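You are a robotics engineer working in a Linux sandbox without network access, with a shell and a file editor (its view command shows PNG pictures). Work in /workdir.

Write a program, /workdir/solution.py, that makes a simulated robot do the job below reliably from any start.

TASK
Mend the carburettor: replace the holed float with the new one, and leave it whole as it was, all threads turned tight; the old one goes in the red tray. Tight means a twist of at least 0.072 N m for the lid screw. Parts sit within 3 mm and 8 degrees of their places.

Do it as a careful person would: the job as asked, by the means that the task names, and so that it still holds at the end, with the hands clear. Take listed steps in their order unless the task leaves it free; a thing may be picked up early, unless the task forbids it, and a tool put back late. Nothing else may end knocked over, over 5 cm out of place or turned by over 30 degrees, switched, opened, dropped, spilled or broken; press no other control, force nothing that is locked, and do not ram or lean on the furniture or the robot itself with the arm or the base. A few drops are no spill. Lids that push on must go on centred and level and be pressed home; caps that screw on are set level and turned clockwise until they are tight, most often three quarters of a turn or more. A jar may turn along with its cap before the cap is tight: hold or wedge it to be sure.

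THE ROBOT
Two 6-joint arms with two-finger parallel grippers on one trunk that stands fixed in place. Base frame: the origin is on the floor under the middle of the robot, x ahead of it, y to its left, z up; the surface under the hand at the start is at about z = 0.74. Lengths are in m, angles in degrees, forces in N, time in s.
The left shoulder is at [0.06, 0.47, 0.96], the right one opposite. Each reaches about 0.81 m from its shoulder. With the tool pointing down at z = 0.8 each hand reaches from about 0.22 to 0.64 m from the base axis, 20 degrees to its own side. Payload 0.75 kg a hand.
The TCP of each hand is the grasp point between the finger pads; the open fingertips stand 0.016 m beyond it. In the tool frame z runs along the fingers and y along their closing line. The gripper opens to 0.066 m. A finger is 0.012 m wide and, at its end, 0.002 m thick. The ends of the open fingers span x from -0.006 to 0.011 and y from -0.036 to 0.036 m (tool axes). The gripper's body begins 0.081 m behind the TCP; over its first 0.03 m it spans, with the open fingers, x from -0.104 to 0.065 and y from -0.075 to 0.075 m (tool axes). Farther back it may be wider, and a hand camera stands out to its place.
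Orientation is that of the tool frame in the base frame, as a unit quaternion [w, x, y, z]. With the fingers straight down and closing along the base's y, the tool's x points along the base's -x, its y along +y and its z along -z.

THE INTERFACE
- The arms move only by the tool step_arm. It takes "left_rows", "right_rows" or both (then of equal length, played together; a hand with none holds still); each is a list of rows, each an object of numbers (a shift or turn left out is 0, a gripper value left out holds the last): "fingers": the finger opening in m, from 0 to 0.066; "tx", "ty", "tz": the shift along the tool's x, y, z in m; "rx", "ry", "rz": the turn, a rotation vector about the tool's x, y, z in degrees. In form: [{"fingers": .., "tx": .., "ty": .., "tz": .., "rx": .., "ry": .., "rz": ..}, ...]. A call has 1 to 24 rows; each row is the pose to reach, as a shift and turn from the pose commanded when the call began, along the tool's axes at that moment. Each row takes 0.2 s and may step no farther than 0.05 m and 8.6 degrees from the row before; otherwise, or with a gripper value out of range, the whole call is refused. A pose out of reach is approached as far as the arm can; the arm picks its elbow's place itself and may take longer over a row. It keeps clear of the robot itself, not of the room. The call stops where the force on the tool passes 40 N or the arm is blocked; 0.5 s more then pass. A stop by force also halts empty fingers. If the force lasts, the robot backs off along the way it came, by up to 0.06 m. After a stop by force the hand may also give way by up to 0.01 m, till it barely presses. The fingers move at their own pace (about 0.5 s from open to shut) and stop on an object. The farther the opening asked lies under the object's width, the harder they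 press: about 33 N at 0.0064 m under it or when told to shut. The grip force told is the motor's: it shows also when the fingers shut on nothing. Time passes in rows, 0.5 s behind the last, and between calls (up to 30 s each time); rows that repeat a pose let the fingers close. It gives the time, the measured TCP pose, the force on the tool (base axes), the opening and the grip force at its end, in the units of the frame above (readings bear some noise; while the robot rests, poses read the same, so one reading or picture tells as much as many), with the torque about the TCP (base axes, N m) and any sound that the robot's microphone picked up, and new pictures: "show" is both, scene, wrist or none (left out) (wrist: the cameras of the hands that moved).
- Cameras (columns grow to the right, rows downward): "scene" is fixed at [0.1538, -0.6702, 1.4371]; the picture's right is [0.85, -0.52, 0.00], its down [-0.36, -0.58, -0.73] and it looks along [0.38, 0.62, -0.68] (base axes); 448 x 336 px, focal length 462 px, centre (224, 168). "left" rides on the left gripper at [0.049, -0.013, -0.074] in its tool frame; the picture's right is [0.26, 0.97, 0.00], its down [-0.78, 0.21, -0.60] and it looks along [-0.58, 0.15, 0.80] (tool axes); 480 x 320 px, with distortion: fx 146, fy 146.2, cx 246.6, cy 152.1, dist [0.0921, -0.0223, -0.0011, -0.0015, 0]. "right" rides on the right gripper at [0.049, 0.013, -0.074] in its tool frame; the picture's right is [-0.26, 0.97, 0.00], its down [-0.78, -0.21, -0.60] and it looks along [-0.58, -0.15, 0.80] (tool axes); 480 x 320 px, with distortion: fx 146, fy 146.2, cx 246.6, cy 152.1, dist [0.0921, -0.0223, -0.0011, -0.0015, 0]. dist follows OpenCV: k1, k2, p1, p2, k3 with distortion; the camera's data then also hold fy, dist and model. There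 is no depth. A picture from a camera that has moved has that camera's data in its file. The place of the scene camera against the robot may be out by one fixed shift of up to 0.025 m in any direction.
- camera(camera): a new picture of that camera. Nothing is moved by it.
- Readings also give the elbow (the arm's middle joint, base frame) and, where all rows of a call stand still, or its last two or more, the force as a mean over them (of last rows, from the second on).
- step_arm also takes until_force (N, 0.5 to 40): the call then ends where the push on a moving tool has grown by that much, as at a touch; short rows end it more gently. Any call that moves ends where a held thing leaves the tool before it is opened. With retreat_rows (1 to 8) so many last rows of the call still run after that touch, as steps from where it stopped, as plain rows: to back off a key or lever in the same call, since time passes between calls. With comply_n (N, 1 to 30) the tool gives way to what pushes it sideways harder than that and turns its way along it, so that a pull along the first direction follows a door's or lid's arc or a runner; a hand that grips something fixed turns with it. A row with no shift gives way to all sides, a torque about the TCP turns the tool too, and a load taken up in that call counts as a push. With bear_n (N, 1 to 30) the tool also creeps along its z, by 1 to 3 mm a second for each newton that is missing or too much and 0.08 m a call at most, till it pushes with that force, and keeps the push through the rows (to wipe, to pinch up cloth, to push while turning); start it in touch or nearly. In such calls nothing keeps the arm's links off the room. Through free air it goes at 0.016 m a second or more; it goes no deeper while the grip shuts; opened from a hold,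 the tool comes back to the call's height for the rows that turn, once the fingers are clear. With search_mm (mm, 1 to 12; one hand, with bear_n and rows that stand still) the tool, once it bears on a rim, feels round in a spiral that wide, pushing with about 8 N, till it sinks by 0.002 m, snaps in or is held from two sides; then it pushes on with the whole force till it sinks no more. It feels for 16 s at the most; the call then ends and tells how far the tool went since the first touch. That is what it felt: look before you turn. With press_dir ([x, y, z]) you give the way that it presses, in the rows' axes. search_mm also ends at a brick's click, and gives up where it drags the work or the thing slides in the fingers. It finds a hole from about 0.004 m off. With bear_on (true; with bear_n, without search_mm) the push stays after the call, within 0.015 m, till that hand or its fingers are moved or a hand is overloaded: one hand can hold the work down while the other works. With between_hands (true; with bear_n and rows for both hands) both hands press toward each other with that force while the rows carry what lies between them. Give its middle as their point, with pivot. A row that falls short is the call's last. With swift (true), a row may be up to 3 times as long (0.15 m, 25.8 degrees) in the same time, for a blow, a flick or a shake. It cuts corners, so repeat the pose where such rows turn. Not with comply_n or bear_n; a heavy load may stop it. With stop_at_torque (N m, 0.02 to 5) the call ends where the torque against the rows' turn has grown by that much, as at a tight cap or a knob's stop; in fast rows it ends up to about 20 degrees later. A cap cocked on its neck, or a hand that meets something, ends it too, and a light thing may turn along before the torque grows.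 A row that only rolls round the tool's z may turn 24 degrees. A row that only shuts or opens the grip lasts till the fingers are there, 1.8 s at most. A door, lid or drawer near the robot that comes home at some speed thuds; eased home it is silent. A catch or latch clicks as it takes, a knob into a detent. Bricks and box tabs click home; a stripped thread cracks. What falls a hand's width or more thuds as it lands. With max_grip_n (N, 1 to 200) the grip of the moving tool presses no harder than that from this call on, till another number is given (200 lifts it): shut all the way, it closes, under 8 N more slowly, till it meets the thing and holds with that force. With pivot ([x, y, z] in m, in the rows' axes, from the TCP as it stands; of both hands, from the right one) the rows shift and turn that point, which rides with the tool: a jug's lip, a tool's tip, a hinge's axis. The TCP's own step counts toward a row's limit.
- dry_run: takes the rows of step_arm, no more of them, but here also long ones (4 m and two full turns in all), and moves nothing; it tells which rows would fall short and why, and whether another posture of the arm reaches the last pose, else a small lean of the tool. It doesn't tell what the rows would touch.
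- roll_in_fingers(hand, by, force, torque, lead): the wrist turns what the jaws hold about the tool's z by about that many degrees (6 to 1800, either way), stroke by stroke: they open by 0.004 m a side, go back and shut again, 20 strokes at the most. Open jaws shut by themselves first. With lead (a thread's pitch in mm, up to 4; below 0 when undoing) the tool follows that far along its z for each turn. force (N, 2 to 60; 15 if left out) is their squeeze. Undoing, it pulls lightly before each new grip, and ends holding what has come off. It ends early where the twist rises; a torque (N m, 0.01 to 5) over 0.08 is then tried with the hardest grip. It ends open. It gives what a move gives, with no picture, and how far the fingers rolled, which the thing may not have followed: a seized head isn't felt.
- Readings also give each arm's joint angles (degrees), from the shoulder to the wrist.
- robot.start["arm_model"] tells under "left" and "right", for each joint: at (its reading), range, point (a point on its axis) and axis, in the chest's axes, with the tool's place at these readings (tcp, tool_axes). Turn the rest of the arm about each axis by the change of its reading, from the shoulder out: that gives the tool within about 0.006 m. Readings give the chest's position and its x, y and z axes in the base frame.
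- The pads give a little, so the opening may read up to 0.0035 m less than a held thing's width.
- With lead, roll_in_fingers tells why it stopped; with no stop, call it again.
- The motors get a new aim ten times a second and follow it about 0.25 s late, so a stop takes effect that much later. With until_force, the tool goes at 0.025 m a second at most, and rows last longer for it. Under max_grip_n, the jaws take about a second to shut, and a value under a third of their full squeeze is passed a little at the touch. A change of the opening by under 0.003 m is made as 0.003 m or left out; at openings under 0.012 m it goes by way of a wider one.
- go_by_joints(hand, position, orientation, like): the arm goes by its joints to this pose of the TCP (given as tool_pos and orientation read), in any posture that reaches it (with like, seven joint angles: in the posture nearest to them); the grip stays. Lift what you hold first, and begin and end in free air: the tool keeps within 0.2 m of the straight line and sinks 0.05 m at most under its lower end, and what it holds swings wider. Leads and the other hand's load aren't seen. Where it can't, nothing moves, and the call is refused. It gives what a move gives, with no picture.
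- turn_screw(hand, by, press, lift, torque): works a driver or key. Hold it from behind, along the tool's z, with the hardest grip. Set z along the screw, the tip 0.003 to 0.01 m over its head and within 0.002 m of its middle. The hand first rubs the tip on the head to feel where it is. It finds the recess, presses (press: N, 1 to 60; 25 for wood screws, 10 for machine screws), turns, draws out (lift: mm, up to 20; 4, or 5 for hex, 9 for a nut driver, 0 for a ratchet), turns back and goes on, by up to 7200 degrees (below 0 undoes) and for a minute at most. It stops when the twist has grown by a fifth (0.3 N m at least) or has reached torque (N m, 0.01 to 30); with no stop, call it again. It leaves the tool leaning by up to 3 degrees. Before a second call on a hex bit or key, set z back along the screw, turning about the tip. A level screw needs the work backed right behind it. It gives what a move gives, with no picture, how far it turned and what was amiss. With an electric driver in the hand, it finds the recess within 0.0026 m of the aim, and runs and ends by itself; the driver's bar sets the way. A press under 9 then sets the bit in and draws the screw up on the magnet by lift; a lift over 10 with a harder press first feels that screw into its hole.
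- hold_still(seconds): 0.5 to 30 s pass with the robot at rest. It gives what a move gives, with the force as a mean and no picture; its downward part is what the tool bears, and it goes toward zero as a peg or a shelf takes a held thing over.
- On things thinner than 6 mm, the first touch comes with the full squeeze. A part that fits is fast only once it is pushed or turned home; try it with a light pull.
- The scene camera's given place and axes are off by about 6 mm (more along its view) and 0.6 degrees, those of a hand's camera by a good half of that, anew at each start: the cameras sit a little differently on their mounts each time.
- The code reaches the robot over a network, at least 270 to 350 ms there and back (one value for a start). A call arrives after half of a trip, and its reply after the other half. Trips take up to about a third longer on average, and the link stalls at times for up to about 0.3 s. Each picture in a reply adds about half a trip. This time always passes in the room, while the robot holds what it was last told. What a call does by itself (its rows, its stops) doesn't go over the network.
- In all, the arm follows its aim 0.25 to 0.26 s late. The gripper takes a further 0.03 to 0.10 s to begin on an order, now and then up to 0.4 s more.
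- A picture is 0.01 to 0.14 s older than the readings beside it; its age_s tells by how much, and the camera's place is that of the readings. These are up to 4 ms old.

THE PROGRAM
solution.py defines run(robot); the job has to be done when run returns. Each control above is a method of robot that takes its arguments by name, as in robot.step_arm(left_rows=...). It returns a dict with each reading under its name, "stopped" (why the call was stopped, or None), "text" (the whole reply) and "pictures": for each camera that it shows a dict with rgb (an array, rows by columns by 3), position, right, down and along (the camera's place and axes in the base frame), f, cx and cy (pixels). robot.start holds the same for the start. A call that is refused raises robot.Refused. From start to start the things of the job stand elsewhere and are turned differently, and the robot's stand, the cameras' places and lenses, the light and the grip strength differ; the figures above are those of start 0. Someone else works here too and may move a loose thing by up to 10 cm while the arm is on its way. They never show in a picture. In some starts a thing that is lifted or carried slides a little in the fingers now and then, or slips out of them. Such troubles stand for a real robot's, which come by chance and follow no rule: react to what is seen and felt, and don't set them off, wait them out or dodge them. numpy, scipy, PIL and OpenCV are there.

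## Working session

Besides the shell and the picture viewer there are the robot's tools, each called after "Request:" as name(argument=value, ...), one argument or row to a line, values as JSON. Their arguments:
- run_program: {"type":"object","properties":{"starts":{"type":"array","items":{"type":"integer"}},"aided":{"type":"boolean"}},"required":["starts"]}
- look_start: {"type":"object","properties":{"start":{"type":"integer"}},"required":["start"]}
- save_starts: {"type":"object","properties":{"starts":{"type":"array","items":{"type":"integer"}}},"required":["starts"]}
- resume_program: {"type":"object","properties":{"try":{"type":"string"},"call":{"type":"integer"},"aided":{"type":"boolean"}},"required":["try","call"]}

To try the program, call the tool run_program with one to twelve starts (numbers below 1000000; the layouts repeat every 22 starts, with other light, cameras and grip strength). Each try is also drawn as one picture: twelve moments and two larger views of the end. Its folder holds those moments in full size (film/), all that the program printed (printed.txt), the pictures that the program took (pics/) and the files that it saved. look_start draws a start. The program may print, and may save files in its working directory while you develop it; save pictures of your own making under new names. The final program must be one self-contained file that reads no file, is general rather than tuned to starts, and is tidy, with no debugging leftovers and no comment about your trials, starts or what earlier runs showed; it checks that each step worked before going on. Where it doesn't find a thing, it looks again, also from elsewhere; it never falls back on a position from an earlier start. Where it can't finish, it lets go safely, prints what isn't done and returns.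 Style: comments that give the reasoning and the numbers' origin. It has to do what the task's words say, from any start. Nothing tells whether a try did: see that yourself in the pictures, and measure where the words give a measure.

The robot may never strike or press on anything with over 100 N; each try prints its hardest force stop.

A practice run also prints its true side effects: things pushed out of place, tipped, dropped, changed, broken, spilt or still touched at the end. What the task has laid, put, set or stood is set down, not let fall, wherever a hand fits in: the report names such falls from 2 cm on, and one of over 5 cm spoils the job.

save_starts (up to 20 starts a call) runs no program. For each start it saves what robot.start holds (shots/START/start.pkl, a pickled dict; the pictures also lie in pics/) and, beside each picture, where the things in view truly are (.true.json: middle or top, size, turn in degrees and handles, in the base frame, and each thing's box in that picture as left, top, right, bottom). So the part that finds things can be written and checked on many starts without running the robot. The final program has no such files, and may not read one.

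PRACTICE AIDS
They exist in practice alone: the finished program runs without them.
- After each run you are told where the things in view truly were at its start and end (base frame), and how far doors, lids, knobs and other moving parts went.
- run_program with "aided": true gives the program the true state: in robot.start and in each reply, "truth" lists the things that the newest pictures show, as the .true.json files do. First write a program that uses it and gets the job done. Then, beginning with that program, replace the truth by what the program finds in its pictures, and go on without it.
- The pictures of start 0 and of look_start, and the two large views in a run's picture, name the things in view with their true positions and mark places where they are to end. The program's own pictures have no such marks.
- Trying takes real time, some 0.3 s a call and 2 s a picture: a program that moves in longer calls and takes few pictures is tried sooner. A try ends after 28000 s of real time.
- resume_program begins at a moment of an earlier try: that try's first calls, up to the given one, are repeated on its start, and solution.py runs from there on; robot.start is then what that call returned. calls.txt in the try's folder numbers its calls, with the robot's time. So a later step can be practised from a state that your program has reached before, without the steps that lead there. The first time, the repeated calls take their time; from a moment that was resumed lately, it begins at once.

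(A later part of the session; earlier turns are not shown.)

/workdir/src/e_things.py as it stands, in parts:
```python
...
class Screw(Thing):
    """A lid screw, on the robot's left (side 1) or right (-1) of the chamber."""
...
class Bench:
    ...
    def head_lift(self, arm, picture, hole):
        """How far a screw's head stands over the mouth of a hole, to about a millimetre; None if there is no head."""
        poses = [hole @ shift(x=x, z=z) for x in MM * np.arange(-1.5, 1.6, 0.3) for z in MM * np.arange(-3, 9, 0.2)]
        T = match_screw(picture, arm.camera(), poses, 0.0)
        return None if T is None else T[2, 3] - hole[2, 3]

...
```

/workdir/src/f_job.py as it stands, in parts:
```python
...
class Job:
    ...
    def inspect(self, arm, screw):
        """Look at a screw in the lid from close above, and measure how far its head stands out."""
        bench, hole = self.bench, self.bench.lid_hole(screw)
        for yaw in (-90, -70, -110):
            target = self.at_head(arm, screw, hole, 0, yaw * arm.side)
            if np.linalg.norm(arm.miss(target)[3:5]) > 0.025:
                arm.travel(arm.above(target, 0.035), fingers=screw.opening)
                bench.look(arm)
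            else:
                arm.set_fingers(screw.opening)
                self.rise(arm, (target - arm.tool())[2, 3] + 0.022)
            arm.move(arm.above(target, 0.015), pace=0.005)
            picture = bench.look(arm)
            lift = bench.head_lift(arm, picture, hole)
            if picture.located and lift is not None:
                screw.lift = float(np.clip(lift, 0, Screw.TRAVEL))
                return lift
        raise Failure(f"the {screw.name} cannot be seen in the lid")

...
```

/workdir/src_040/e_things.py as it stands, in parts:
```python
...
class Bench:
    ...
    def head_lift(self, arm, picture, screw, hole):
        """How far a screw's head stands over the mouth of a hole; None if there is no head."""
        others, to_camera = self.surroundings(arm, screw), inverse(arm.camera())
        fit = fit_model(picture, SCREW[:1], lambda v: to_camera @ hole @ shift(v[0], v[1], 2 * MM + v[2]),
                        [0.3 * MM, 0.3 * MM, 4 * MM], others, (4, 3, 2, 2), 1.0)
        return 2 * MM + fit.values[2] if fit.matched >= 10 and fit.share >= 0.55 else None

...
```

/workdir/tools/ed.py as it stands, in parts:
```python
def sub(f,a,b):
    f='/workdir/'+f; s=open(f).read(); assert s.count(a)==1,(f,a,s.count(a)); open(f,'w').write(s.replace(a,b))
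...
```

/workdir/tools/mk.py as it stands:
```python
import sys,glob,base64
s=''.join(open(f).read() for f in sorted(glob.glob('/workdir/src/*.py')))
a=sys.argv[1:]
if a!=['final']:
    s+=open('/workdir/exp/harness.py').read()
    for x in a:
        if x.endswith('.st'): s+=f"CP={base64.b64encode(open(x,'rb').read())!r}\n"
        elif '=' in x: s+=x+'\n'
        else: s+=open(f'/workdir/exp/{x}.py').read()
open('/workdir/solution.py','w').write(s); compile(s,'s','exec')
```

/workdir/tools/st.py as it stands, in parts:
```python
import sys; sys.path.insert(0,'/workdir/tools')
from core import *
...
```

```bash
cd /workdir && cp -r src src_096 && sed -n 1,110p src/e_things.py; cat tools/ed.py; cat exp/harness.py | head -150
```

```text
# --------------------------------------------------------------------- things

class Thing:
    """A loose thing: its shape, how it is gripped, and where it is."""

    def __init__(self, name, solids, grip_height=0.0, pad=(0, 0, 0), width=0.0, opening=0.0):
        self.name, self.solids = name, solids
        self.grip_height = grip_height * MM  # this point of its axis goes to ...
        self.pad = np.array(pad) * MM        # ... this point between the fingertips
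        self.width = width * MM              # of the part that is gripped
        self.opening = opening * MM          # of the fingers on their way down to it
        self.points = np.vstack([solid.points for solid in solids])
        self.foot = -self.points[:, 2].min()  # how far it reaches below its frame
        self.size = np.ptp(self.points, axis=0)
        self.radius = np.linalg.norm(self.points[:, :2], axis=1).max()
        self.pose = None   # where it stands, if that is known
        self.hold = None   # its pose in the tool, while a hand has it
        self.yaw = 0.0     # as last seen, to tell its two alike ends apart
        self.seated = False   # in its place on the carburettor
        self.dropped = False  # so that it may lie any way up

    def grip_point(self, T):
        return apply(T, (0, 0, self.grip_height))


class Screw(Thing):
    """A lid screw, on the robot's left (side 1) or right (-1) of the chamber."""

    PITCH = 0.7 * MM   # an M4 thread
    TRAVEL = 3.5 * MM  # how far the head rises until the thread lets go

    def __init__(self, side):
        # The fingertips, which are centred at x = 3 mm, come down to 1.7 mm above the head's under face.
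        super().__init__("left screw" if side > 0 else "right screw", SCREW, 3.7, (3, 0, 14), 7.7, 14)
        self.side = side
        self.lift = 0.0    # of its head over the lid
        self.owed = None   # slow strokes that it still needs to be tight
        self.arm = None    # the one that turns it
        self.in_block = False


class Bench:
    """What is known of the bench and the things on it, and how the hand cameras find it out."""

    CELL = 5 * MM
    EXTENT = 0.36  # things farther from the carburettor belong to another job
    # Points to look at, round the carburettor, when searching.
    VIEWS = MM * np.array([(0, 0), (20, 130), (30, -150), (-130, 0), (110, 120), (110, -90),
                           (-120, 160), (-100, -200), (40, 240), (60, -260)])

    def __init__(self):
        self.lid = Thing("lid", LID, 17, (2, 0, 11), 22.5, 40)
        self.old_float = Thing("holed float", DULL_FLOAT, 40, (2, 0, 9), 10.2, 25)
        self.new_float = Thing("new float", FLOAT, 40, (2, 0, 9), 10.2, 30)
        self.block = Thing("screw block", BLOCK)
        self.tray = Thing("red tray", TRAY)
        self.screws = [Screw(-1), Screw(1)]
        self.things = [self.lid, self.old_float, self.new_float, self.block, self.tray, *self.screws]
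        self.lid.pose, self.old_float.pose = SEAT, FLOAT_SEAT
        for thing in (self.lid, self.old_float, *self.screws):
            thing.seated = True
        xs, ys = np.arange(-0.3, 0.2, self.CELL), np.arange(-0.35, 0.35, self.CELL)
        self.cells = np.stack(np.meshgrid(xs, ys, [0.0], indexing="ij"), -1)[:, :, 0]
        self.bare = np.zeros(self.cells.shape[:2], bool)

    # -- where things are

    def lid_hole(self, screw):
        return SEAT @ shift(y=screw.side * SCREW_Y * MM, z=LID_TOP * MM)

    def block_hole(self, screw):
        return self.block.pose @ shift(x=screw.side * BLOCK_HOLE * MM, z=BLOCK_TOP * MM)

    def in_tray(self, T):
        return self.tray.pose is not None and TRAY_BOTTOM.lies_under((inverse(self.tray.pose) @ T)[:3, 3])

    def resting(self, thing, T, floor=0.0):
        """A pose raised or lowered until the thing just touches the bench, the base plate, the tray or a `floor`."""
        if thing.width and not floor:
            floor = MM * (TRAY_FLOOR if self.in_tray(T) else PLATE_TOP * BODY[0].lies_under(T[:3, 3]))
        return shift(z=floor - apply(T, thing.points)[:, 2].min()) @ T

    def place_of(self, arm, thing):
        if thing is arm.held:
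            return arm.tool() @ thing.hold
        if thing in self.screws and thing.seated:
            return self.lid_hole(thing) @ shift(z=thing.lift)
        if thing in self.screws and thing.in_block and self.block.pose is not None:
            return self.block_hole(thing) @ shift(z=BLOCK_LIFT * MM)
        return thing.pose

    def solids(self, arm, *without):
        """The known things in the frame of an arm's camera."""
        to_camera = inverse(arm.camera())
        places = [(thing, self.place_of(arm, thing)) for thing in self.things if thing not in without]
        return [(solid, to_camera @ T) for thing, T in places if T is not None for solid in thing.solids]

    def surroundings(self, arm, *without):
        """All that may hide something or stand behind it."""
        to_camera = inverse(arm.camera())
        return self.solids(arm, *without) + [(solid, to_camera) for solid in BODY] + arm.fingers()

    # -- looking

    def locate(self, arm, picture, reaches):
        """Learn the arm's true pose from the carburettor, which is bolted down."""
        if self.lid.seated:
            return arm.locate(picture, BODY + moved(LID, self.lid.pose), self.solids(arm, self.lid), reaches)
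def sub(f,a,b):
    f='/workdir/'+f; s=open(f).read(); assert s.count(a)==1,(f,a,s.count(a)); open(f,'w').write(s.replace(a,b))
def between(f,a,b,new):
    f='/workdir/'+f; s=open(f).read(); assert s.count(a)==1,(f,a,s.count(a)); i=s.index(a); j=s.index(b,i) if b else len(s); open(f,'w').write(s[:i]+new+s[j:])


# ======================= development harness (not part of the final program)
import pickle, io, base64, zlib, functools, traceback
np.set_printoptions(precision=1, suppress=True, linewidth=220)
class H: truth=[]; n=0; time=0; origin=None; pics=0; job=None; depth=0
class Counted:
    def __init__(s,robot): s.__dict__['r']=robot
    def __getattr__(s,k):
        v=getattr(s.r,k)
        if k in('start','Refused'): return v
        def f(**a):
            H.n+=1; r=v(**a); H.time=r.get('time',H.time); H.reply=r
            if r.get('truth') and k=='camera': H.truth=r['truth']
            if k!='camera' and (r.get('sound') or (r.get('stopped') and 'until_force' not in a)): say('!!',r.get('sound'),r.get('stopped'))
            return r
        return f
_print=print
def say(*a):
    with open('log.txt','a') as f: _print(f'{H.n:4d} {H.time:6.0f} '+' '*H.depth,*a,file=f)
    if a[0] in('DONE','FAILED','!!'): _print(H.n,*a)
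def print(*a): say('PRINT',*a); _print(H.n,*a)
def mm(T): return (T[:3,3]*1000).round(1)
def show(T): return f"{mm(T)} yaw {yaw_of(T@DOWN):.0f} lean {tilt_of(T@DOWN):.1f}"
TN={'lid':'float chamber lid','holed float':'holed float','new float':'new float','screw block':'screw block','red tray':'red tray','left screw':'lid screw','right screw':'lid screw'}
MID={'lid':17,'holed float':26,'new float':26,'screw block':6,'red tray':11,'left screw':-2.7,'right screw':-2.7}
def vs(thing,T):
    if T is None: return 'None'
    c=apply(T,(0,0,MID[thing.name]*MM))*1000
    s=f'{thing.name} est {c} y{yaw_of(T):.0f} t{tilt_of(T):.0f}'
    ts=[t for t in H.truth if t['name']==TN[thing.name] and 'centre' in t]
    if ts and H.origin is not None:
        t=min(ts,key=lambda t:np.linalg.norm((np.array(t['centre'])-H.origin)*1000-c))
        s+=f" ERR {c-(np.array(t['centre'])-H.origin)*1000} true y{t['yaw']:.0f} t{t['tilt']}"
    return s
def after(cls,name,f):
    g=getattr(cls,name)
    @functools.wraps(g)
    def w(*a,**k):
        r=g(*a,**k); f(r,*a,**k); return r
    setattr(cls,name,w)
def traced(cls,name):
    g=getattr(cls,name)
    @functools.wraps(g)
    def w(s,*a,**k):
        say('>',name,*[getattr(x,'name',getattr(x,'hand',x if isinstance(x,(int,float)) else '')) for x in a]); H.depth+=1
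        try: return g(s,*a,**k)
        finally: H.depth-=1
    setattr(cls,name,w)
_look=Arm.look
def look(arm):
    p=_look(arm); p.before=arm.tool(); p.n=H.n
    cv2.imwrite(f'p{H.n:04d}.png',p.rgb[:,:,::-1].astype(np.uint8))
    if H.origin is None:
        for t in H.truth:
            if t['name']=='float chamber lid' and 'centre' in t: H.origin=np.r_[t['centre'][:2],.74]
    return p
Arm.look=look
def dumps(obj):
    class P(pickle.Pickler):
        def persistent_id(s,o):
            if isinstance(o,Counted): return 'robot'
            if isinstance(o,type) and globals().get(o.__name__) is o: return o.__name__
    b=io.BytesIO(); P(b).dump(obj); return zlib.compress(b.getvalue())
def loads(b,robot=None):
    class U(pickle.Unpickler):
        def persistent_load(s,i): return robot if i=='robot' else globals()[i]
    r=U(io.BytesIO(zlib.decompress(b))).load()
    if isinstance(r[0],Job):
        for a,c in zip(r[0].bench.things,Bench().things):
            for k in ('solids','points','foot','size','radius'): setattr(a,k,getattr(c,k))
            a.__dict__.setdefault('dropped',False)
        for a in r[0].arms:
            if 'lead' in a.__dict__: l=a.__dict__.pop('lead'); a.droop=np.zeros(6); a.command=a.aim(a.joints,l)
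    return r
def on_locate(f,b,arm,p,reaches): p.fit=f
after(Bench,'locate',on_locate)
def on_look(p,b,arm):
    say('look',arm.hand[0],show(arm.tool()),f'{p.fit.matched}/{p.fit.seen}',p.located,'corr',(arm.tool()-p.before)[:3,3]*1000,round(angle_of(inverse(p.before)@arm.tool()),1))
    open(f'p{H.n:04d}.st','wb').write(dumps((b,arm,{k:v for k,v in p.__dict__.items() if k not in('rgb','masks','fit')},H.truth,H.origin)))
after(Bench,'look',on_look)
after(Bench,'find_carburettor',lambda r,b,arm:say('carb',r,arm.hand,(arm.origin-arm.error[6:9])*1000,arm.error[:6]))
after(Bench,'spot',lambda r,b,arm,p,t:say('spot',r,vs(t,t.pose) if r else t.name))
after(Bench,'fit_hold',lambda r,b,arm,p:say('hold',r,apply(arm.held.hold,(0,0,arm.held.grip_height))*1000,vs(arm.held,arm.tool()@arm.held.hold)))
after(Bench,'fit_screw_hold',lambda r,b,arm,p:say('hold',apply(arm.held.hold,(0,0,.0017))*1000,vs(arm.held,arm.tool()@arm.held.hold)))
after(Bench,'spot_screw',lambda r,b,arm,p,s:say('screw',r,apply(inverse(arm.tool())@s.pose,(0,0,.0017))*1000,vs(s,s.pose)))
def on_lift(r,b,arm,p,h):
    s=b.screws[int(h[1,3]>0)]; say('lift',None if r is None else round(r*1000,1),'expected',round(s.lift*1000,1),vs(s,h@shift(z=r or 0)))
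after(Bench,'head_lift',on_lift)
after(Bench,'spot_lid',lambda r,b,arm:say('lid check',r,round(yaw_of(b.lid.pose),1),vs(b.lid,b.lid.pose)[-14:],getattr(b,'fits','')))
def on_sw(r,j,arm,s,deg,f,pace=20.):
    off=(apply(arm.tool(),s.pad)-j.bench.lid_hole(s)[:3,3])*1000; t=tilt_of(arm.tool()@DOWN)
    H.sw.append(np.r_[f>0,np.linalg.norm(off[:2]),off[2],t,r])
    if VERB or not r and f: say('sw',r,round(deg),off,round(t,1),arm.opening)
H.sw=[]
after(Job,'swivel',on_sw)
def sw_stats():
    a=np.array(H.sw); H.sw=[]
    for o in (1,0):
        b=a[a[:,0]==o] if len(a) else []
        if len(b): say('   sw','open' if o else 'shut',len(b),'ok',int(b[:,4].sum()),'xy',np.percentile(b[:,1],[50,90]),'z',np.percentile(b[:,2],[0,50,90,100]),'tilt',np.percentile(b[:,3],[50,100]))
VERB=0
def on_wind(r,j,arm,s,sense,n,pace=20):
    if H.origin is not None and (pace<20 or n==12):
        arm.robot.camera(camera=arm.hand); say('  wound',round(arm.grip,1),vs(s,j.bench.lid_hole(s)))
after(Job,'wind',on_wind)
after(Bench,'free_spot',lambda r,b,t,*a,**k:say('free',None if r is None else mm(r)))
after(Job,'lower',lambda r,j,arm,T:say('lowered',round(r*1000,1)))
after(Job,'grip',lambda r,j,arm,t,T:say('grip',arm.opening,arm.grip,show(arm.tool()),apply(t.hold,(0,0,t.grip_height))*1000))
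after(Job,'draw_out',lambda r,j,arm,s:say('draw',r,arm.opening,show(arm.tool())))
_fm=fit_mount
def fit_mount(n,s):
    r=_fm(n,s); say('mount',(r[0]-n)[:3,3]*1000,round(r[1],2)); return r
for n in 'use park calibrate pick set_down set_aside put_in_tray fit_in move_aside plant fetch wind release free_hand stand_up'.split():
    if n!='use': traced(Job,n)
traced(Bench,'search')
_move=Arm.move
def move(arm,T,fingers=None,pace=.025,touching=False):
    r=_move(arm,T,fingers,pace,touching)
    if pace<=.003: say('down to z',round(arm.tip(T)[2]*1000,1),'off',(arm.tip(arm.tool())-arm.tip(T))*1000,'fz',arm.force[2],'elbow',round(arm.joints[2]))
    return r
Arm.move=move
CP=None; STOP=99
_run=run
def run(robot):
    robot=Counted(robot)
    if CP: job,k0,H.n,H.origin=loads(base64.b64decode(CP),robot)
    else: job,k0=Job(robot),0
    H.job=job
    try:
        for k,step in enumerate(job.steps()):
            if k<k0: continue
            if k>=STOP: return
            open(f'cp{k:02d}_{H.n}.st','wb').write(dumps((job,k,H.n,H.origin)))
            say('=====',k,step[0]); job.persist(*step[1:]); sw_stats()
        say('DONE')
    except (Failure,robot.Refused) as e:
        say('FAILED',repr(e)); say(traceback.format_exc()[-1500:])
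    job.free_hand(); job.park(job.arm)
_drive=Arm.drive
def drive(arm,path,leads,fingers=None,**k):
    touching=False
    j,l,b,T=arm.joints,arm.lead(),arm.read,arm.tool()
    r=_drive(arm,path,leads,fingers,**k)
    g=arm.joints
    with open('drives.pkl','ab') as f: pickle.dump(dict(n=H.n,hand=arm.hand,j=j,lead=l,path=np.array(path),leads=np.array([l if x is None else x for x in leads]),droop=arm.droop,cmd=arm.command,read=arm.read,gone=(arm.joints if g is None else g)-j,touch=touching,stop=r['stopped'],held=arm.held and arm.held.name,T0=T,T1=arm.tool(),f=r[arm.hand+'_ft_force'],k=k),f)
    return r
Arm.drive=drive
_tug=Job.tug
def tug(j,arm,s,d):
```

```bash
cd /workdir && cat > /tmp/e1.py <<'E'
import sys; sys.path.insert(0,'/workdir/tools')
from ed import *
sub('src/e_things.py','''        self.owed = None   # slow''','''        self.zero = None   # the lift that it seemed to have while it was still tight
        self.owed = None   # slow''')
sub('src/f_job.py','''        """Look at a screw in the lid from close above, and measure how far its head stands out."""
''','''        """Look at a screw in the lid from close above, and measure how far its head stands out.

        Sight errs by up to 2 mm, but from the same side alike each time, so the tight screw gives the zero.
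        """
''')
sub('src/f_job.py','''                screw.lift = float(np.clip(lift, 0, Screw.TRAVEL))
                return lift
''','''                screw.zero = lift if screw.zero is None else screw.zero
                screw.lift = float(np.clip(lift - screw.zero, 0, Screw.TRAVEL))
                return lift - screw.zero
''')
sub('src/e_things.py','''over the mouth of a hole, to about a millimetre; None if there is no head."""''','''over the mouth of a hole; None if there is no head."""''')
E
python /tmp/e1.py; sed -n 170,200p runs/096_start112/log.txt; cat src/d_arm.py
```

```text
 278    628   lowered -1.2
 278    628   > release left
 284    639  lid check True 0.9 ] true y-89 t0 
 284    639  ===== 7 put the left screw back
 284    639  > fetch left left screw
 288    647   look l [-125.7  -44.5   76.5] yaw -90 lean 7.3 159/170 True corr [ 0.1 -0.7 -0.1] 0.2
 290    649   look l [-126.7  -44.    42.2] yaw -90 lean 3.2 152/166 True corr [ 0.  -0.1 -0.1] 0.2
 290    649   screw True [ 2.3  1.5 30.5] left screw est [-123.8  -42.6    7.3] y-19 t0 ERR [ 0.2 -0.6 -0.7] true y-125 t0
 291    653   down to z 11.5 off [-0.7  2.5  0.4] fz 3.2 elbow 63
 292    653   look l [-124.6  -44.6   25.7] yaw -90 lean 0.3 112/119 True corr [-0.1 -0.4 -0.2] 0.1
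 292    653   screw True [ 2.2  1.  14. ] left screw est [-123.6  -42.4    7.3] y-19 t0 ERR [ 0.4 -0.4 -0.7] true y-125 t0
 294    659   down to z 11.5 off [-0.5  0.6  1.1] fz 1.8 elbow 62
 295    659   look l [-123.9  -47.    26.5] yaw -90 lean 0.1 119/129 True corr [-0.1 -0.2 -0.1] 0.1
 295    659   screw True [ 4.4  0.4 14.8] left screw est [-123.5  -42.6    7.3] y-19 t0 ERR [ 0.5 -0.6 -0.7] true y-125 t0
 296    661   grip 0.0074 33.3 [-123.6  -47.5   26.6] yaw -90 lean 0.1 [ 4.9  0.  12.9]
 297    663  > plant left left screw  
 301    670   lid check True 0.8 ] true y-89 t0 
 304    675   look l [ -3.8  27.1 108.7] yaw -90 lean 2.8 109/119 True corr [ 0.  -0.  -0.2] 0.1
 304    675   hold [ 5.1  0.  14.9] left screw est [-2.9 32.  89.4] y-19 t3 ERR [ 0.1 -0.   0.4] true y-125 t3
 305    679   down to z 65.0 off [-1.  -1.2  5.3] fz 3.8 elbow 48
 306    681   down to z 63.0 off [-0.8  0.1  3.1] fz 0.7 elbow 48
 306    681   lowered -0.9
 307    682   down to z 67.0 off [-1.   0.6 -1.2] fz -2.4 elbow 48
 308    684   down to z 61.0 off [ 0.2 -0.4  2.5] fz 2.3 elbow 48
 308    684   lowered 0.5
 310    689   !! None stopped in row 7 (left hand): the held thing left the tool; the commanded pose is now the measured one
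 310    689  PRINT Trying again: the left screw slipped out of the fingers.
 310    689  > free_hand
 316    698  look l [-1.2 29.5 99.7] yaw -90 lean 2.7 116/127 True corr [ 0.1  0.2 -0.1] 0.2
 316    698  lift 3.8 expected 3.5 left screw est [ 0.  31.  70.1] y0 t0 ERR [0.  0.  0.1] true y-131 t0
 316    698  ===== 8 put the right screw back


# ----------------------------------------------------------------------- arms

DOWN = pose(np.diag([-1.0, 1.0, -1.0]))  # fingers down, closing along y, camera on the robot's side
OPEN = 0.066
MOST_ROWS = 24
BENCH_HEIGHT = 0.74
CRUISE = 0.165  # height of the TCP at which a held float clears the carburettor (0.1 m) by 15 mm
WELL_BENT = 35  # degrees; the straighter the elbow is than this, the more the tool's height wanders
UPRIGHT_REACH = 0.58  # from the shoulder, with the fingers straight down


class Failure(Exception):
    """A step of the job that could not be done."""


class Mishap(Failure):
    """Something that a fresh look and another attempt may put right."""


def hand_pose(point, yaw, lean=0.0, pad=(0.0, 0.0, 0.0)):
    """The tool with its `pad` at a point, and its fingers leaning toward `yaw` about their closing line."""
    return shift(*point) @ turn("z", yaw) @ turn("y", -lean) @ DOWN @ shift(*-np.asarray(pad))


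class Arm:
    """One arm: its kinematics, what its readings are off by, and its joints' friction.

    All poses given to it and by it are true poses of the tool in the work frame.
    """

    JOINTS = [0, 1, 3, 4, 5, 6]  # the third of the seven listed joints is fixed
    # These two were fitted to the joints' readings in free moves.
    DEAD_BAND = np.array([0.31, 0.76, 0.38, 0.1, 0.1, 0.3])  # degrees by which its aim must lead a joint to move it
    SAG = 4.0  # degrees that the shoulder hangs lower for each metre of reach
    STRETCH = np.array([0, 1.1, -2.1, 0, 1, 0])  # joint turns that just lengthen the arm, whose two links are alike
    # What the readings are off by: six joint offsets (degrees), a shift, and a
    # small turn and shift of the tool that holds only nearby.
    NEARBY = np.array([np.radians(0.2)] * 3 + [0.5 * MM] * 3)
    DOUBT = np.r_[1.0, 1.0, 1.0, 2.5, 2.5, 2.5, 25 * MM, 25 * MM, 12 * MM, NEARBY]

    def __init__(self, robot, hand):
        self.robot, self.hand = robot, hand
        model = robot.start["arm_model"][hand]
        chest = pose(np.array(robot.start["chest axes"], float).T, robot.start["chest position"])
        self.axes = unit(np.array(model["axis"])[self.JOINTS] @ chest[:3, :3].T)
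        self.pivots = apply(chest, np.array(model["point"])[self.JOINTS])
        self.zero = np.array(model["at"])[self.JOINTS]
        self.limits = np.array(model["range"])[self.JOINTS]
        u, _, vt = np.linalg.svd(np.array(model["tool_axes"]).T)
        self.rest = chest @ pose(u @ vt, model["tcp"])
        self.origin = np.array([0.0, 0.0, BENCH_HEIGHT])  # of the work frame, in the base frame
        self.error = np.zeros(15)
        self.doubt = np.diag(self.DOUBT ** 2)
        self.droop = np.zeros(6)  # how far the joints rest from their aims, beyond friction and SAG
        self.side = 1 if hand == "left" else -1
        self.held = None
        self.read = None
        self.take(robot.start)
        self.command = self.aim(self.joints, np.zeros(6))  # the pose from which the robot counts the next rows
        self.mount = inverse(self.read) @ Picture(robot.start["pictures"][hand]).read

    # -- kinematics

    def forward(self, joints):
        """Tool pose in the base frame, and its turn and shift (tool axes) per degree of each joint."""
        turns = Rotation.from_rotvec(self.axes * np.radians(joints - self.zero)[:, None]).as_matrix()
        T, axes, pivots = np.eye(4), [], []
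        for rot, axis, pivot in zip(turns, self.axes, self.pivots):
            axes.append(T[:3, :3] @ axis)
            pivots.append(apply(T, pivot))
            T = T @ pose(rot, pivot - rot @ pivot)
        T = T @ self.rest
        slopes = np.c_[axes @ T[:3, :3], np.cross(axes, T[:3, 3] - pivots) @ T[:3, :3]]
        return T, np.radians(slopes.T)

    def solve(self, T, joints):
        """Joints for a tool pose in the base frame, from a guess; None if there are none."""
        weight = np.array([0.2] * 3 + [1.0] * 3)
        for _ in range(40):
            here, slopes = self.forward(joints)
            miss, slopes = as_six(inverse(here) @ T) * weight, slopes * weight[:, None]
            if np.linalg.norm(miss) < 2e-5:
                return joints
            step = np.linalg.solve(slopes.T @ slopes + 1e-9 * np.eye(6), slopes.T @ miss)
            joints = joints + step * min(1.0, 20 / np.abs(step).max())
            joints[2] = max(joints[2], self.limits[2, 0])  # the elbow stays bent upward
        return None

    def offset(self, points):
        """Level way from the shoulder to points in the work frame."""
        return np.asarray(points)[..., :2] + (self.origin - self.error[6:9] - self.pivots[0])[:2]

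    def distance(self, points):
        return np.linalg.norm(self.offset(points), axis=-1)

    def bearing(self, point):
        x, y = self.offset(point)
        return float(np.degrees(np.arctan2(y, x)))

    def roll(self, T):
        """How far the hand at a pose is turned from the line of the arm."""
        return wrap(self.bearing(T[:3, 3]) - yaw_of(T @ DOWN))

    def posture(self, target):
        """Joints for a target, or None unless they are well within their ranges."""
        goal = shift(*(self.origin - self.error[6:9])) @ target
        # The left arm counts its first and last joints the other way round.
        waist, roll = np.sign(self.axes[0, 2]) * np.array([self.bearing(target[:3, 3]), self.roll(target)])
        joints = self.solve(goal, np.array([waist, 40, 60, 0, 80, roll]))
        if joints is None:
            return None
        joints = joints - self.error[:6]
        low, high = self.limits[:, 0] + 4, self.limits[:, 1] - 4
        # A far reach is shared between straightening the elbow and leaning the hand.
        low[2] = max(WELL_BENT - 0.6 * tilt_of(target @ DOWN), 29)
        return joints if np.all((joints > low) & (joints < high)) else None

    def elbow(self, target):
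        """How far the elbow is bent at a target; zero if that is out of reach."""
        joints = self.posture(target)
        return 0.0 if joints is None else joints[2]

    def tip(self, T):
        """Where the foot of the held thing, or else the middle of the fingertips, is with the tool at T."""
        return apply(T @ self.held.hold, (0, 0, -self.held.foot)) if self.held else apply(T, FINGERTIPS)

    def leant(self, target, degrees, swing=0.0):
        """The target, leant about its tip away from the shoulder, or `swing` degrees beside that way."""
        about = shift(*self.tip(target)) @ turn("z", self.bearing(self.tip(target)) + swing)
        return about @ turn("y", -degrees) @ inverse(about) @ target

    def within_reach(self, target):
        """The target, leant outward just as far as the arm needs."""
        lean = next((lean for lean in range(0, 46, 3) if self.posture(self.leant(target, lean)) is not None), None)
        if lean is None:
            raise Mishap(f"the {self.hand} hand cannot reach that far")
        for less in (1.5, 0.8, 0.4, 0.2):
            if lean and self.posture(self.leant(target, lean - less)) is not None:
                lean -= less
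        return self.leant(target, lean)

    def above(self, target, height):
        """The pose at a height on the best way down to a target.

        Going straight down, the heavy joints hardly move, so they stick and slip and the
        tool ends 2 mm off. If the hand straightens up meanwhile, by a degree in 6 mm,
        they all slide steadily, and it ends within about half a millimetre.
        """
        return shift(z=height) @ self.leant(target, min(height / 0.0055, 7), 25 * self.side)

    def view_of(self, point, height, swing=0.0):
        """The steepest pose, with the TCP at a height, from which the camera sees a point on the bench."""
        for lean in range(0, 49, 3):
            rot = (turn("z", self.bearing(point)) @ turn("y", -lean) @ turn("z", swing) @ DOWN)[:3, :3]
            # The picture is clear from 12 degrees behind the tool's axis to the fingertips, 30 degrees ahead of it.
            ray, camera = rot @ (-np.tan(np.radians(10)), 0, 1), rot @ self.mount[:3, 3]
            view = pose(rot, np.r_[point[:2], 0] + ray * (height + camera[2]) / ray[2] - camera)
            if self.elbow(view) > WELL_BENT:
                return view
        return self.within_reach(view)

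    # -- readings

    def take(self, reply):
        before = self.read
        w, x, y, z = reply[self.hand + "_orientation"]
        self.read = pose(Rotation.from_quat([x, y, z, w]).as_matrix(), reply[self.hand + "_tool_pos"])
        self.joints = np.array(reply[self.hand + "_joint angles"], float)[self.JOINTS]
        self.opening = reply[self.hand + "_gripper_width"]
        self.grip = reply[self.hand + "_grasp_force"]
        self.force = np.array(reply[self.hand + "_ft_force"])
        if before is not None:
            # The part of the error that holds only nearby fades over some 6 cm or 60 degrees.
            way = inverse(before) @ self.read
            kept = np.exp(-np.linalg.norm(way[:3, 3]) / 0.06 - angle_of(way) / 60 - 0.05)
            fade = np.r_[np.ones(9), np.full(6, kept)]
            self.error = self.error * fade
            self.doubt = self.doubt * np.outer(fade, fade) + np.diag((1 - fade ** 2) * self.DOUBT ** 2)

    def tool(self, error=None):
        """Where the tool truly is."""
        error = self.error if error is None else error
        bend = self.forward(self.joints + error[:6])[0] @ inverse(self.forward(self.joints)[0])
        return shift(*(error[6:9] - self.origin)) @ bend @ self.read @ small_move(error[9:])

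    def camera(self):
        return self.tool() @ self.mount

    def fingers(self):
        """The fingers as solids in the camera's frame."""
        return [(solid, inverse(self.mount) @ shift(y=side * self.opening / 2))
                for side, solids in FINGERS.items() for solid in solids]

    def look(self):
        data = self.robot.camera(camera=self.hand)["pictures"][self.hand]
        return Picture(data)

    def locate(self, picture, solids, others=(), reaches=(4, 3, 2)):
        """Learn the tool's true pose from a picture of solids that stand in the work frame."""
        tool = self.tool()
        slopes = np.array([as_six(inverse(tool) @ self.tool(self.error + 1e-6 * e)) / 1e-6
                           for e in np.eye(15)]).T
        fit = fit_model(picture, solids, lambda v: inverse(tool @ small_move(v) @ self.mount),
                        slopes @ self.doubt @ slopes.T, self.fingers() + list(others), reaches)
        fit.used = fit.matched >= 25 and fit.share >= 0.6
        if fit.used:
            self.doubt = np.linalg.inv(np.linalg.inv(self.doubt) + slopes.T @ fit.information @ slopes)
            self.error = self.error + self.doubt @ slopes.T @ (fit.pull + fit.information @ fit.values)
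        return fit

    # -- moves

    def play(self, rows, **options):
        """Every move goes through here, so that a slip is noticed at once."""
        reply = self.robot.step_arm(**{self.hand + "_rows": rows}, **options)
        self.take(reply)
        if reply["stopped"]:
            self.command = self.aim(self.joints, np.zeros(6))
        if self.held and self.opening < 3 * MM:  # nothing is held by a part so thin
            thing, self.held = self.held, None
            thing.dropped = True
            raise Mishap(f"the {thing.name} slipped out of the fingers")
        return reply

    def set_fingers(self, opening):
        self.play([{"fingers": float(opening)}] * 2)

    def aim(self, joints, lead):
        """The pose that has to be commanded to hold these joints with their aims ahead by `lead`."""
        reach = np.linalg.norm((self.forward(joints)[0][:3, 3] - self.pivots[0])[:2])
        aims = joints + lead + self.droop - self.SAG * reach * np.eye(6)[1]
        return self.read @ inverse(self.forward(self.joints)[0]) @ self.forward(aims)[0]

    def lead(self):
        """How far each joint's aim is ahead of it now."""
        way = as_six(inverse(self.aim(self.joints, 0)) @ self.command)
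        return np.clip(np.linalg.solve(self.forward(self.joints)[1], way), -8, 8)

    def drive(self, path, leads, fingers=None, swift=False):
        """Play joint changes `path`, with each joint's aim led by `leads`; a lead of None keeps the last aim."""
        before, aims = self.command, [self.command]
        for change, lead in zip(path, leads):
            last = aims[-1]
            way = np.zeros(6) if lead is None else as_six(inverse(last) @ self.aim(self.joints + change, lead))
            # A row may step by 0.05 m and 0.15 radians, or by three times as much if it is swift.
            count = 1 + int(max(np.linalg.norm(way[3:]) / 0.048, np.linalg.norm(way[:3]) / 0.146) / (3 if swift else 1))
            aims += [last @ small_move(way * (k + 1) / count) for k in range(count)]
        aims, rows = aims[1:MOST_ROWS + 1], []
        self.command = aims[-1]
        for aim in aims:
            six = as_six(inverse(before) @ aim)
            six[:3] = np.degrees(six[:3])
            rows.append(dict(zip(("rx", "ry", "rz", "tx", "ty", "tz"), six.tolist())))
            if fingers is not None:
                rows[-1]["fingers"] = float(fingers)
        try:
            return self.play(rows, swift=swift)
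        except self.robot.Refused as refusal:
            self.command = before
            raise Mishap(f"a move was refused ({refusal})") from refusal

    def learn(self, before, leads):
        """Put down to droop whatever a free move ended off by, beyond what friction explains."""
        lead, gone = self.lead(), self.joints - before
        # The robot's aims stray by a millimetre or two along the arm, anew in each move, so that part counts little.
        # It shows in the wrist, which has hardly any friction.
        stray = self.STRETCH * (lead[4] - leads[4])
        expected = np.where(gone * np.sign(leads) > 0.25, leads, np.clip(lead - stray, -self.DEAD_BAND, self.DEAD_BAND))
        self.droop = self.droop + 0.5 * (lead - stray - expected) + 0.15 * stray

    def move(self, target, fingers=None, pace=0.025, touching=False):
        """Go straight to a pose, `pace` metres a row at most, with the joints' friction taken up."""
        here = self.tool()
        way = as_six(inverse(here) @ target)
        length = max(np.linalg.norm(way[3:]) / pace, np.degrees(np.linalg.norm(way[:3])) / 6.5)
        if length > 18:
            reply = self.move(here @ small_move(way / 2), fingers, pace)
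            return reply if reply["stopped"] else self.move(target, fingers, pace, touching)
        # The last rows are short, or the arm would slide on past its aim.
        steps = np.r_[np.ones(int(np.ceil(length))), 0.5, 0.2]
        first = self.joints + self.error[:6]
        start, joints = self.forward(first)[0], [first]
        for share in np.cumsum(steps) / steps.sum():
            joints.append(self.solve(start @ small_move(way * share), joints[-1]))
            if joints[-1] is None or np.abs(np.clip(joints[-1], *self.limits.T) - joints[-1]).max() > 2:
                raise Mishap(f"the {self.hand} hand cannot reach that far")
        path = np.array(joints) - first
        pushes = np.diff(path, axis=0) / (steps / steps.sum())[:, None]
        leads = self.DEAD_BAND * np.clip(pushes / 0.05, -1, 1)
        before = self.joints
        reply = self.drive(path, np.vstack([leads[:1], leads]), fingers)
        if not touching and not reply["stopped"] and self.joints[2] > 24:  # a straighter elbow misses by chance
            self.learn(before, leads[-1])
        return reply

    def relax(self):
        """Stop pressing on what the tool has come down on."""
        self.drive([np.zeros(6)] * 2, [self.lead() / 2, np.zeros(6)])

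    def travel(self, target, fingers=None):
        """Go to a pose: over the top of everything on the bench, unless it is straight up or down."""
        here = self.tool()
        ends = [here, target] if np.linalg.norm((target - here)[:2, 3]) > 0.012 else []
        if abs(self.roll(target) - self.roll(here)) > 150:  # the wrist may have to go the long way round
            ends = [here, hand_pose(here[:2, 3], self.bearing(here[:3, 3])), target]
        stops = [self.within_reach(shift(z=CRUISE - T[2, 3]) @ T) for T in ends if T[2, 3] < CRUISE - 0.01]
        for stop in stops + [target]:
            if self.move(stop, fingers)["stopped"]:
                raise Mishap(f"the {self.hand} arm met something on its way")

    def miss(self, target):
        """Turn and shift from the tool to a target, in the tool's axes."""
        return as_six(inverse(self.tool()) @ target)

    def change_to(self, target):
        """What the joints have to turn by to reach a nearby pose."""
        first = self.joints + self.error[:6]
        joints = self.solve(self.forward(first)[0] @ inverse(self.tool()) @ target, first)
        if joints is None:
            raise Mishap(f"the {self.hand} hand cannot reach that far")
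        return joints - first

    def swivel(self, rest, point, degrees, fingers, pace):
        """Set the fingers, then turn about the upright through the tool's `point`, and end with the tips pressed down.

        `rest` is the pose at which they touch. The wrist alone steers, leaning by
        a degree or so, since the other joints cannot be moved by so little.
        """
        first, here = self.joints + self.error[:6], self.tool()
        base = here @ inverse(self.forward(first)[0])

        def state(change):
            T = base @ self.forward(first + change)[0]
            return np.r_[apply(T, point)[:2] / MM, yaw_of(T @ inverse(here))]

        start, end = state(np.zeros(6)), np.r_[apply(rest, point)[:2] / MM, degrees]
        # Near the end of its reach the elbow wanders beyond its dead band, and then has to come back.
        homing = self.change_to(rest) * (1, 1, 1, 0, 0, 0)
        slip = homing * (0, 1, 1, 0, 0, 0) * (1 - self.DEAD_BAND[2] / max(abs(homing[2]), self.DEAD_BAND[2]))
        path = [np.zeros(6)]
        count = max(int(np.ceil(abs(degrees) / pace)), 2)
        for goal in np.linspace(start, end, count + 1)[1:]:
            change = path[-1] + slip / count
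            for _ in range(3):
                now = state(change)
                slopes = np.array([(state(change + 0.01 * e) - now) / 0.01 for e in np.eye(6)[3:]]).T
                change[3:] += np.linalg.solve(slopes, goal - now)
            path.append(change)
        # Shoulder and elbow press with some 3 N. Open tips would drag the hand about, so they are eased meanwhile.
        down = self.forward(first)[1][5] * (0, 1, 1, 0, 0, 0)
        friction = self.DEAD_BAND * np.sign(down)
        pressed = homing - slip + friction + 0.6 * down / abs(down[1])
        turning = homing - slip - 0.3 * friction if fingers else pressed
        wrist = [self.DEAD_BAND * np.clip(step / 0.05, -1, 1) for step in np.diff(path, axis=0)]
        # The first row does not move, so it lasts until the fingers are there.
        leads = [None] + [turning + lead for lead in wrist] + [pressed + wrist[-1]] * (2 if fingers else 1)
        path += path[-1:] * (len(leads) - len(path))
        return self.drive(path, leads, fingers, swift=pace > 8)
```

```bash
cd /workdir && python tools/mk.py && ./py -c "import ast;ast.parse(open('solution.py').read())"
```

```text
(no output)
```

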